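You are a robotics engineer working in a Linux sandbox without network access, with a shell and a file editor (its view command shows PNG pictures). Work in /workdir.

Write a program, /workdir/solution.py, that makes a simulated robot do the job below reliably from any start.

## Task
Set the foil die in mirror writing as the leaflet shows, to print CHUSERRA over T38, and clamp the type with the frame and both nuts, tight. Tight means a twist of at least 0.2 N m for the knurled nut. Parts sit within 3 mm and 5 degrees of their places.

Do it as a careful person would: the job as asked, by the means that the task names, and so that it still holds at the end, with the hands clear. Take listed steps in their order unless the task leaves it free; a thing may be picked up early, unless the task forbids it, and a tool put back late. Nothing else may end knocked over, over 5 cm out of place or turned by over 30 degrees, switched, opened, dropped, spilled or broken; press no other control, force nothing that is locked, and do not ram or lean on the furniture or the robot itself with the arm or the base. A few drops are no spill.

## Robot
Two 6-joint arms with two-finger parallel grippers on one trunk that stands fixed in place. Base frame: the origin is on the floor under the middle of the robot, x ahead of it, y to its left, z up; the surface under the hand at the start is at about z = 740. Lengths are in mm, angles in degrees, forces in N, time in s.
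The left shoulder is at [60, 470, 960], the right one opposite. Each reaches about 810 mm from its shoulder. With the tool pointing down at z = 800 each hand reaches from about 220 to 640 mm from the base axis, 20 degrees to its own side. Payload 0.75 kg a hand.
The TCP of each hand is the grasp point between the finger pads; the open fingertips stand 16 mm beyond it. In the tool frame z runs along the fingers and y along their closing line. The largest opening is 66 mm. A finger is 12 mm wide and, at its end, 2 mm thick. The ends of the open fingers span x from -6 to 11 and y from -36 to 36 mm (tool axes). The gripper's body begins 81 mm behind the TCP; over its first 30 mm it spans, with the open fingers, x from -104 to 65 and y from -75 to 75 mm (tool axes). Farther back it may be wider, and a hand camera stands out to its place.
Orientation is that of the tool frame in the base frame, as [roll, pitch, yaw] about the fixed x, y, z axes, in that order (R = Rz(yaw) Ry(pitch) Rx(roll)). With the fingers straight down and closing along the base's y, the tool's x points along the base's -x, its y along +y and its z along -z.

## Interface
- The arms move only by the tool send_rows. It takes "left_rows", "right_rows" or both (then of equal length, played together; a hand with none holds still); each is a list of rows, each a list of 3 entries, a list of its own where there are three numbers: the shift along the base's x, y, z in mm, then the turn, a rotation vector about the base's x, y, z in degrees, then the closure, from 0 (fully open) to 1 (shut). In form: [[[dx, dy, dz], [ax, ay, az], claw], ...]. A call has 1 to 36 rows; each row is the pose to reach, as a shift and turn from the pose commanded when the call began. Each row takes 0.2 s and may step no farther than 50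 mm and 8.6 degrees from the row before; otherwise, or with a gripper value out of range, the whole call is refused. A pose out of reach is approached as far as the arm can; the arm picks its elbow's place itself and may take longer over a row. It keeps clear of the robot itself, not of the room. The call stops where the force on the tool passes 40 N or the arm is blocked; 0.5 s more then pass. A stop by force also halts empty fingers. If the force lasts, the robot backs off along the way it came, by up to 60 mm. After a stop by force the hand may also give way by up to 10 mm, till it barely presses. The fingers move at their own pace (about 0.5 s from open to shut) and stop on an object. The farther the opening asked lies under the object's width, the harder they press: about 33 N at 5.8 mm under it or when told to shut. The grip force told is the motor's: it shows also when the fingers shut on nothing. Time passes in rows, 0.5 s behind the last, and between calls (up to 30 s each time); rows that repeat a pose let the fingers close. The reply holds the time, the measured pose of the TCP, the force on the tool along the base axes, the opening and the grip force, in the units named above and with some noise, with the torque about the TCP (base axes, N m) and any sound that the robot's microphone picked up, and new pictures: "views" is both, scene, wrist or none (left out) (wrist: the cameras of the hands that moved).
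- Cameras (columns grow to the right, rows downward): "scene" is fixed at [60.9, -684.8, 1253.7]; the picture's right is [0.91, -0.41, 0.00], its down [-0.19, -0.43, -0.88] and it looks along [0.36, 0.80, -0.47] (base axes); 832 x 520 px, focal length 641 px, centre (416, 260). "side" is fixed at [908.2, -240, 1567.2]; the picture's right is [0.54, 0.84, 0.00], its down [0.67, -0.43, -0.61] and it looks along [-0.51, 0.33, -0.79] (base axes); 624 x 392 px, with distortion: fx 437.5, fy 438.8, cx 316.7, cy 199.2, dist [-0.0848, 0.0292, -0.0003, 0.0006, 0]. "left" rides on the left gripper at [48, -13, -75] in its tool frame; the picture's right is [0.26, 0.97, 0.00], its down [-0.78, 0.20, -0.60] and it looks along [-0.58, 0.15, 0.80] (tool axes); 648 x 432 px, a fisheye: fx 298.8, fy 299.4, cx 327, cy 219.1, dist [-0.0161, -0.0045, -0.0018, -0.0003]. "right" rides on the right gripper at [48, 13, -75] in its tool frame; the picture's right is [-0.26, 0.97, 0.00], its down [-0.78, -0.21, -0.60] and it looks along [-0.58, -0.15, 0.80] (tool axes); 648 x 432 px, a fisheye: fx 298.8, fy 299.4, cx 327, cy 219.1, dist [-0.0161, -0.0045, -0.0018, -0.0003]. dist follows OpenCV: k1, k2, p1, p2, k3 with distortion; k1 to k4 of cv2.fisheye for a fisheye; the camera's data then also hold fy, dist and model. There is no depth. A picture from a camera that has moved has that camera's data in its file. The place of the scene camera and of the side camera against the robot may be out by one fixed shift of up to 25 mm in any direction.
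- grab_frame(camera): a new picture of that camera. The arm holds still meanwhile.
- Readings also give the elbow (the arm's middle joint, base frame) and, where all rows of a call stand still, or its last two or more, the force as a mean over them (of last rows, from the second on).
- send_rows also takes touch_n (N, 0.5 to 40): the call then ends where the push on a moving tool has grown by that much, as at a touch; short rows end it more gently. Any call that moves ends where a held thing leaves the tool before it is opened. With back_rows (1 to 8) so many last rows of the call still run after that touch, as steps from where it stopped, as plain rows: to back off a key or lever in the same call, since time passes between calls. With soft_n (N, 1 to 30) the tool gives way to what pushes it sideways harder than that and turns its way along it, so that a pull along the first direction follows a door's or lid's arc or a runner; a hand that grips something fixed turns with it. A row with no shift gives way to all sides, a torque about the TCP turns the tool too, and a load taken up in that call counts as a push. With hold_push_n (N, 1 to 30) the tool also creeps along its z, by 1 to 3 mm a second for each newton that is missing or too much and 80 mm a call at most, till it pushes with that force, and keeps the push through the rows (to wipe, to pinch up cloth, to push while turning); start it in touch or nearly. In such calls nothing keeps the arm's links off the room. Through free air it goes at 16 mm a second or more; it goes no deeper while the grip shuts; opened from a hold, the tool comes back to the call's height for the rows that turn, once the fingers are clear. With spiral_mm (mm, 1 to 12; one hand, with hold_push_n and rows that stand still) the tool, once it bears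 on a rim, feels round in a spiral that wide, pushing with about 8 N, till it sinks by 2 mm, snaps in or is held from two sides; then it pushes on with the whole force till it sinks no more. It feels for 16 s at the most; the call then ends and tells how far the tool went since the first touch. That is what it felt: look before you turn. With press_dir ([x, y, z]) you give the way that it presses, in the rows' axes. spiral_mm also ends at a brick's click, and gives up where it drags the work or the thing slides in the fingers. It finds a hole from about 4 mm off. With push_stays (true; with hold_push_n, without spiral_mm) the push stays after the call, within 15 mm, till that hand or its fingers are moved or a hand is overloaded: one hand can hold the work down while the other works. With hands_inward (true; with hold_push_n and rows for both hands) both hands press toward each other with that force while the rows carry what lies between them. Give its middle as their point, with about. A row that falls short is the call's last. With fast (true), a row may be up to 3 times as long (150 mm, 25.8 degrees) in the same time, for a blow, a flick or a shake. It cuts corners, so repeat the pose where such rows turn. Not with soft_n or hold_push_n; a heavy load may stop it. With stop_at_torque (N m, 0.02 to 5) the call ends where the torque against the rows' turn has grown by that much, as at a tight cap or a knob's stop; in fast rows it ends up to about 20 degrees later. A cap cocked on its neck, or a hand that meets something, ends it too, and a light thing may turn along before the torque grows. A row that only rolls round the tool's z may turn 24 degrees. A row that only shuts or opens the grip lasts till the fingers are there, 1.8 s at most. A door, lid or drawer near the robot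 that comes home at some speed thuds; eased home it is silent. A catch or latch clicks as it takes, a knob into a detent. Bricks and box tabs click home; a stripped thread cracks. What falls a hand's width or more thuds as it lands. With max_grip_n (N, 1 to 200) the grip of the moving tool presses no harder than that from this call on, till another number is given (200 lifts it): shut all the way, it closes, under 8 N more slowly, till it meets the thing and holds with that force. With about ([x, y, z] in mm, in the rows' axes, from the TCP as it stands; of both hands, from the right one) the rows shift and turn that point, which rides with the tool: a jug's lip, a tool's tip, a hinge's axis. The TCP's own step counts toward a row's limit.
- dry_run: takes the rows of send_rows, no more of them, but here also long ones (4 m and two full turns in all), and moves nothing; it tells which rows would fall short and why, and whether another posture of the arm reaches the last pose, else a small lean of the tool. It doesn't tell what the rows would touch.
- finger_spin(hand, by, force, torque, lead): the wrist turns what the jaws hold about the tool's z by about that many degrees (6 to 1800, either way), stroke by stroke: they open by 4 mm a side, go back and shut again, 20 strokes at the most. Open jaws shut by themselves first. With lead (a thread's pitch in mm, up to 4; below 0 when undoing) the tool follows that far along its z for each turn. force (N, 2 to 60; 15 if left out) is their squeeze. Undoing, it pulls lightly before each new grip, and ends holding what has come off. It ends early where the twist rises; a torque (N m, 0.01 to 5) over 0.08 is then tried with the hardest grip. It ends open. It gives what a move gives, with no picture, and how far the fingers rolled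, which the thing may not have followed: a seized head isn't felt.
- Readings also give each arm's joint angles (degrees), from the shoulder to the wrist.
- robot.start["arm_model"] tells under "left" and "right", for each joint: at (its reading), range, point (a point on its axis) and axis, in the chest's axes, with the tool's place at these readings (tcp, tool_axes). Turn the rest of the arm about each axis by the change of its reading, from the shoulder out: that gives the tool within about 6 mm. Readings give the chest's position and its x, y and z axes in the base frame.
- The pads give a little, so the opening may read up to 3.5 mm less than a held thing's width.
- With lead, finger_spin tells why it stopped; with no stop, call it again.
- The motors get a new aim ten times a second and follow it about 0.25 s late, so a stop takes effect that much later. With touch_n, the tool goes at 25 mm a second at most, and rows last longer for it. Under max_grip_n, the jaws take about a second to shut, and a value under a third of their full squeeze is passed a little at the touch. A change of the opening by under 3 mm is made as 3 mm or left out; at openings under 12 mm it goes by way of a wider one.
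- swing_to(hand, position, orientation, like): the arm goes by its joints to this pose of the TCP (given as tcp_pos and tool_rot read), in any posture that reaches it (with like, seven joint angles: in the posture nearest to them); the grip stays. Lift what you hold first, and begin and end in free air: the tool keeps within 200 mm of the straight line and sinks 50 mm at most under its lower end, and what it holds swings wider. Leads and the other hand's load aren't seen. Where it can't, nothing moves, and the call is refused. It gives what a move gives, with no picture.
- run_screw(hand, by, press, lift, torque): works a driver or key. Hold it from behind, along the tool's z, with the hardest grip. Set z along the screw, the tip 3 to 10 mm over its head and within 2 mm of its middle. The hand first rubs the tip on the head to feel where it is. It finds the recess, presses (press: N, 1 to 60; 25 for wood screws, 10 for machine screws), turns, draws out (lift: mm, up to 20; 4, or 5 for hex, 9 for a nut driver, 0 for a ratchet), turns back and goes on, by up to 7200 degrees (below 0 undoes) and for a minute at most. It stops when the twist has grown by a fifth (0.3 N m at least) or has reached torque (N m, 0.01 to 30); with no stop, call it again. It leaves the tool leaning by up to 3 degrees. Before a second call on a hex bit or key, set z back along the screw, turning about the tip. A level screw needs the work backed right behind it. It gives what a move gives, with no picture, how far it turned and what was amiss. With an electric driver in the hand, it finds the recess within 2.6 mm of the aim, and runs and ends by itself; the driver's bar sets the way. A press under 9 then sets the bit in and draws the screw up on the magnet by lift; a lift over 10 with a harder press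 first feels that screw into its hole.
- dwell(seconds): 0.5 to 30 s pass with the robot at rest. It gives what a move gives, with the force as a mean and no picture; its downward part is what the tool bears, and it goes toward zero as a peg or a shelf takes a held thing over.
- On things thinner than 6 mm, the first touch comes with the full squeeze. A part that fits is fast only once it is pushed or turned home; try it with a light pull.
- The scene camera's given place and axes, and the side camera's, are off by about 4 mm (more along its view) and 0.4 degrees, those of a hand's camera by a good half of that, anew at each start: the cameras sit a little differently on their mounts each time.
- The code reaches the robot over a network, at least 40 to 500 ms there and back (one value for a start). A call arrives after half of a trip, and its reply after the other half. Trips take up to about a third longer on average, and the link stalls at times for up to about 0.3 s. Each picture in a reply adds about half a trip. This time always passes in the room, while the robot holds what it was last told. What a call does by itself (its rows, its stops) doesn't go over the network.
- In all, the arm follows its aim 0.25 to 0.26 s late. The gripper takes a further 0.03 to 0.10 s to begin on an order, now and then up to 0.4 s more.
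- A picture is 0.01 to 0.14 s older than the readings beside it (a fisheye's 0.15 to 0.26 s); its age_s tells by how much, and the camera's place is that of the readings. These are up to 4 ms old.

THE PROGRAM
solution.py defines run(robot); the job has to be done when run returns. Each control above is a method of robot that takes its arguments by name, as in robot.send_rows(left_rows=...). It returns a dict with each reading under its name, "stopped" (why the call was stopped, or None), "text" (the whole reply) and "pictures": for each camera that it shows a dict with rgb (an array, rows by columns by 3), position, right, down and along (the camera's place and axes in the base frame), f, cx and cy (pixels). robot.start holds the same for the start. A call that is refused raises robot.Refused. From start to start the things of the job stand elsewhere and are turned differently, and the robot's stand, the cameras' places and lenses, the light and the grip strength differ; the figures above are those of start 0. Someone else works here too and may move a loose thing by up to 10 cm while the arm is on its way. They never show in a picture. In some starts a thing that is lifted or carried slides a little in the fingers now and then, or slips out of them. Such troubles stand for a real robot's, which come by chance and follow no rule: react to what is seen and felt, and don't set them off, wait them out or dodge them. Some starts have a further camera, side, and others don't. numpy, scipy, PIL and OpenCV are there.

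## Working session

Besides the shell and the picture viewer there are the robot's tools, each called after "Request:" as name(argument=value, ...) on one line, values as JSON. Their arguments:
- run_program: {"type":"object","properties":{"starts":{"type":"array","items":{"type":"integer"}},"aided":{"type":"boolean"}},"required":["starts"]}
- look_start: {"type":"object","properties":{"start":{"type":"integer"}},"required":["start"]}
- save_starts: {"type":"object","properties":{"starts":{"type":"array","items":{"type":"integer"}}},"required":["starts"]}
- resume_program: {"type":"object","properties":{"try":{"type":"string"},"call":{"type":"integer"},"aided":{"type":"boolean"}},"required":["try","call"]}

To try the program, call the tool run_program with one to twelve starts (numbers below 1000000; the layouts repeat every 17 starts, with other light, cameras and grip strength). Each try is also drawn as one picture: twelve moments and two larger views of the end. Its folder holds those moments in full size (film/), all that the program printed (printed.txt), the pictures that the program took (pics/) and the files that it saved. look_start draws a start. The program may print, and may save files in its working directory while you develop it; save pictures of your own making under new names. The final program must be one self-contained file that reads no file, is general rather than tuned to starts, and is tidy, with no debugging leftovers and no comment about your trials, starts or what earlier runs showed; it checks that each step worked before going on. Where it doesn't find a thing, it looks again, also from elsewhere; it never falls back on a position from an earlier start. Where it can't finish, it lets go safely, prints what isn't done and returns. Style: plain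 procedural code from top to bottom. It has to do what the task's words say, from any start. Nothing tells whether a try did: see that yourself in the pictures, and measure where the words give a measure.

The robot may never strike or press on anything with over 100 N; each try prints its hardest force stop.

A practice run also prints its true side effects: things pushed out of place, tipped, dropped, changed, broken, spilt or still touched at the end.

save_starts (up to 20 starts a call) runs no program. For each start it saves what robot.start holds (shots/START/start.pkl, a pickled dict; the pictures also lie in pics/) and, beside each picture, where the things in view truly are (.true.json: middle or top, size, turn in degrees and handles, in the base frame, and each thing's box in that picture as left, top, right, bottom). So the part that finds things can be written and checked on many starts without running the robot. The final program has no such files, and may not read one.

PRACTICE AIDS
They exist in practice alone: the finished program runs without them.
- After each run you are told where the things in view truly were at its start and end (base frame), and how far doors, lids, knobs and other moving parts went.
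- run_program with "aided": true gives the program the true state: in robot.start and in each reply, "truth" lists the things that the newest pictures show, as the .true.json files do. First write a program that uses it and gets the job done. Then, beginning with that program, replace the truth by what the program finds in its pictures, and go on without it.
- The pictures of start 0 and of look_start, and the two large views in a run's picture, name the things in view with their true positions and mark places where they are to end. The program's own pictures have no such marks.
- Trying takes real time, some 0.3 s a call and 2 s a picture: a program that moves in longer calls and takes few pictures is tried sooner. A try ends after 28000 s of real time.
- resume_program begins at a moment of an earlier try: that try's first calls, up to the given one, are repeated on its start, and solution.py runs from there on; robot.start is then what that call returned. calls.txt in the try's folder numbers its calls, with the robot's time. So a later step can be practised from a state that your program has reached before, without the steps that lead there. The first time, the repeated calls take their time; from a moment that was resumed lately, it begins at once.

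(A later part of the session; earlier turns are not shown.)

```bash
cd /workdir && ls runs | tail -15 && cmp solution.py sol_run048.py && echo same; for d in runs/048_*; do echo "== $d"; cat $d/printed.txt; done; cat tchk.py
```

```text
045_start132
046_start124
047_start124
048_start133
048_start134
048_start135
048_start136
048_start137
048_start138
048_start139
048_start140
048_start141
048_start142
048_start143
048_start144
same
== runs/048_start133
== runs/048_start134
== runs/048_start135
== runs/048_start136
== runs/048_start137
== runs/048_start138
== runs/048_start139
== runs/048_start140
== runs/048_start141
== runs/048_start142
== runs/048_start143
== runs/048_start144
import numpy as np
# holder(x,y,yaw), C H U S E R R A T 3 8, frame, nuts
D={121:[(453,17,80),(443,71),(441,56),(439,40),(436,27),(434,12),(432,-1),(429,-16),(427,-30),(472,27),(470,14),(468,2),(452,18),(465,91),(440,-57)],
122:[(399,82,6),(448,105),(433,104),(418,102),(404,100),(392,99),(378,98),(361,96),(346,94),(413,66),(401,64),(388,63),(399,82),(473,90),(324,74)],
123:[(394,48,88),(377,100),(377,85),(376,70),(376,56),(376,44),(375,28),(375,13),(375,-2),(412,60),(412,47),(412,35),(393,49),(396,123),(392,-27)],
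124:[(397,78,-115),(393,27),(399,40),(405,54),(411,66),(417,78),(422,90),(429,103),(435,117),(375,74),(381,85),(386,97),(397,77),(365,10),(429,146)],
125:[(450,-22,-72),(483,-65),(478,-51),(473,-37),(469,-24),(465,-12),(461,1),(456,17),(452,31),(437,-40),(433,-28),(429,-16),(451,-23),(473,-94),(427,49)],
126:[(380,68,-91),(397,17),(398,32),(398,47),(398,61),(398,74),(398,90),(398,104),(398,119),(362,56),(362,68),(362,81),(380,68),(379,-7),(381,143)],
127:[(394,79,-118),(387,26),(394,39),(401,52),(407,64),(413,76),(420,88),(427,102),(434,115),(373,76),(379,87),(385,99),(395,78),(359,13),(430,145)],
128:[(442,94,-124),(428,42),(437,54),(445,67),(453,78),(460,89),(468,100),(476,112),(485,125),(420,93),(427,104),(434,115),(442,93),(399,32),(484,156)],
129:[(385,-68,-91),(403,-119),(403,-104),(403,-89),(403,-76),(403,-63),(403,-49),(404,-33),(404,-18),(367,-81),(367,-68),(368,-55),(386,-69),(384,-143),(386,7)],
130:[(426,-10,115),(388,28),(394,15),(400,1),(406,-11),(412,-23),(418,-36),(424,-50),(431,-64),(436,9),(442,-3),(448,-15),(425,-10),(394,57),(458,-78)],
131:[(446,19,81),(436,73),(433,58),(431,43),(429,29),(427,17),(425,2),(422,-13),(420,-28),(465,29),(463,16),(461,4),(445,20),(458,93),(433,-55)],
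132:[(388,20,-91),(405,-31),(405,-16),(405,-1),(405,13),(406,26),(406,42),(406,56),(407,71),(370,8),(370,21),(370,34),(388,20),(386,-55),(389,95)]}
W=dict(zip("CHUSERAT386BO", (14.3, 15.7, 14.7, 12.1, 13.3, 14.5, 15.4, 14, 12, 13, 13, 14, 15)))
nom=[]
for t,y in (("CHUSERRA",18),("T38",-18)):
    e=sum(W[g]+.4 for g in t)/2
    for g in t: nom.append((e-(W[g]+.4)/2,y)); e-=W[g]+.4
nom+=[(0,0),(75,0),(-75,0)]; nom=np.array(nom); print(nom[:,0].round(1))
np.set_printoptions(precision=1,suppress=True,linewidth=170)
for k,v in D.items():
    x,y,a=v[0]; a=np.radians(a); R=np.array([[np.cos(a),-np.sin(a)],[np.sin(a),np.cos(a)]])
    d=(np.array(v[1:])-[x,y])@R-nom
    print(k,d[:,0],'max %.1f'%np.hypot(*d.T).max())
```

```bash
cd /workdir && cat > tchk048.py <<'EOF'
import numpy as np
D={136:[(447,19,72),(446,74),(441,60),(436,45),(432,31),(428,19),(424,6),(419,-9),(414,-23),(468,26),(464,14),(460,2)],
137:[(448,-22,-69),(483,-63),(478,-49),(472,-35),(467,-22),(462,-9),(457,5),(452,18),(447,32),(436,-40),(431,-28),(427,-16)],
138:[(454,15,81),(444,68),(442,53),(439,38),(437,25),(435,11),(433,-4),(431,-18),(428,-33),(474,25),(472,12),(470,0)],
139:[(401,83,7),(449,107),(434,106),(419,104),(406,102),(391,100),(377,99),(363,97),(348,95),(416,67),(403,66),(390,64)],
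141:[(415,88,-106),(418,34),(422,49),(427,63),(431,76),(434,88),(438,102),(442,116),(447,132),(395,81),(398,93),(402,105)],
142:[(451,-21,-74),(483,-65),(479,-51),(474,-36),(471,-23),(467,-11),(463,2),(459,18),(455,33),(438,-38),(434,-26),(431,-14)],
144:[(398,80,-115),(394,26),(400,39),(406,53),(412,65),(417,77),(423,91),(430,105),(436,119),(377,76),(382,87),(388,99)]}
Y={133:((387,30,-90),[-21,-7,9,24,37,52,66,81,17,30,42]),134:((385,26,-91),[-25,-10,5,18,31,46,62,77,13,26,39]),
135:((383,-118,-89),[-169,-154,-139,-126,-110,-96,-82,-67,-131,-118,-106]),140:((396,48,90),[100,85,70,56,42,27,12,-2,61,48,36]),
143:((379,67,-91),[16,31,46,59,73,88,103,118,55,68,80])}
W=dict(zip("CHUSERAT386BO", (14.3, 15.7, 14.7, 12.1, 13.3, 14.5, 15.4, 14, 12, 13, 13, 14, 15)))
nom=[]
for t,y in (("CHUSERRA",18),("T38",-18)):
    e=sum(W[g]+.4 for g in t)/2
    for g in t: nom.append((e-(W[g]+.4)/2,y)); e-=W[g]+.4
nom=np.array(nom)
np.set_printoptions(precision=1,suppress=True,linewidth=170)
for k,v in D.items():
    x,y,a=v[0]; a=np.radians(a); R=np.array([[np.cos(a),-np.sin(a)],[np.sin(a),np.cos(a)]])
    d=(np.array(v[1:])-[x,y])@R-nom
    print(k,d[:,0],'max %.1f'%np.hypot(*d.T).max())
for k,((x,y,a),ys) in Y.items():
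    a=np.radians(a); d=((np.array(ys)-y)-nom[:,1]*np.cos(a))/np.sin(a)-nom[:,0]
    print(k,d,'max %.1f'%abs(d).max())
EOF
python3 tchk048.py; ls runs/048_start133 runs/048_start133/film; wc -l solution.py
```

```text
136 [0.5 1.  0.8 0.1 0.5 1.2 0.3 0.8 0.2 1.  1.2] max 1.3
137 [-0.7 -0.1  0.2  0.1 -0.7 -1.3 -0.3  0.2 -0.4  0.   0.3] max 1.3
138 [-0.7 -0.4 -0.1  0.5 -0.5 -1.4 -0.6 -0.5  0.1  0.4  1.1] max 1.4
139 [-0.9 -0.5 -0.1  0.6 -1.5 -1.2 -0.4 -0.2  0.   0.4  0.2] max 1.5
141 [-0.4 -0.5  0.2  0.4  1.2  0.9  1.2 -0.2 -0.7  0.4  0.6] max 1.3
142 [-0.4  0.5  0.3  0.7  1.2  1.9  0.3  0.1 -0.1  0.6  1.2] max 1.9
144 [-0.9  0.2  0.6  1.   1.1  0.2 -0.6 -0.5 -0.4  0.9  0.4] max 1.5
133 [-0.5  0.9  0.5 -0.7 -0.6 -1.3 -0.4 -0.1  0.1  0.5  1.4] max 1.4
134 [-0.8 -0.4  0.2  1.   1.1  0.4 -0.7 -0.4  0.4  0.8  0.7] max 1.1
135 [-0.2  0.2  0.8  1.6 -1.3 -1.  -0.1  0.3 -0.2  0.2  1.1] max 1.6
140 [ 0.5  0.9  1.5  1.3  0.4 -0.3 -0.4  0.9  0.1  0.5  1.4] max 1.5
143 [-0.8 -0.4  0.2  1.   0.1 -0.6 -0.7 -0.4 -0.6 -0.2  0.7] max 1.0
runs/048_start133:
calls.txt
film
film.png
pics
printed.txt
solution.py

runs/048_start133/film:
00_0s.png
01_51s.png
02_136s.png
03_234s.png
04_378s.png
05_587s.png
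06_902s.png
07_1118s.png
08_1392s.png
09_1720s.png
10_2116s.png
11_2594s.png
2319 solution.py
```

View /workdir/runs/048_start144/film.png

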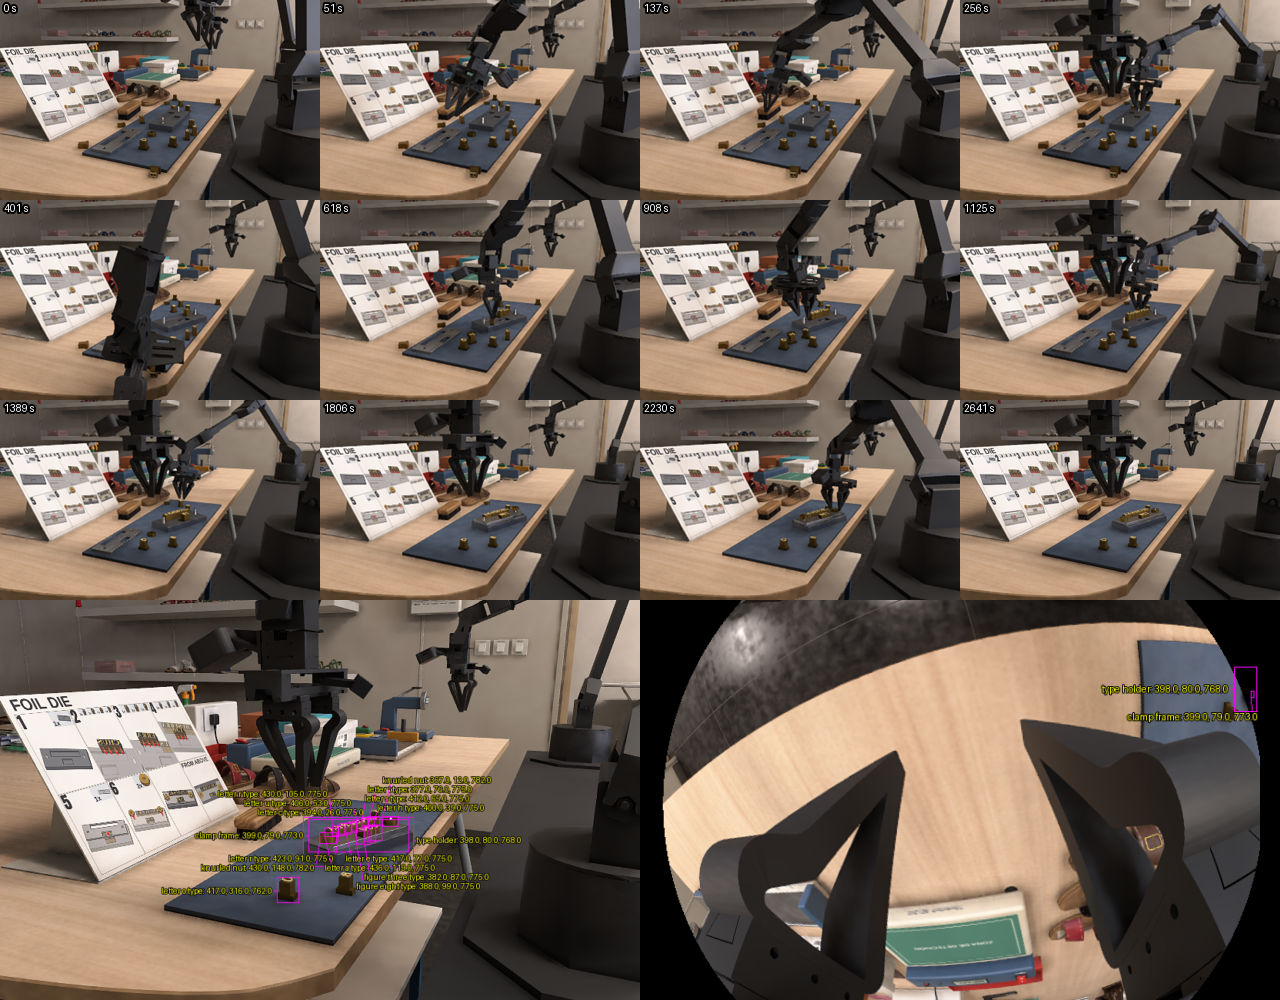

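```bash
cd /workdir && grep -nE "open\(|truth|\.pkl|imwrite|np\.load|np\.save|start [0-9]|run 0[0-9]|TODO|DEBUG" solution.py | head; python3 -m py_compile solution.py && echo compiled
```

```text
compiled
```

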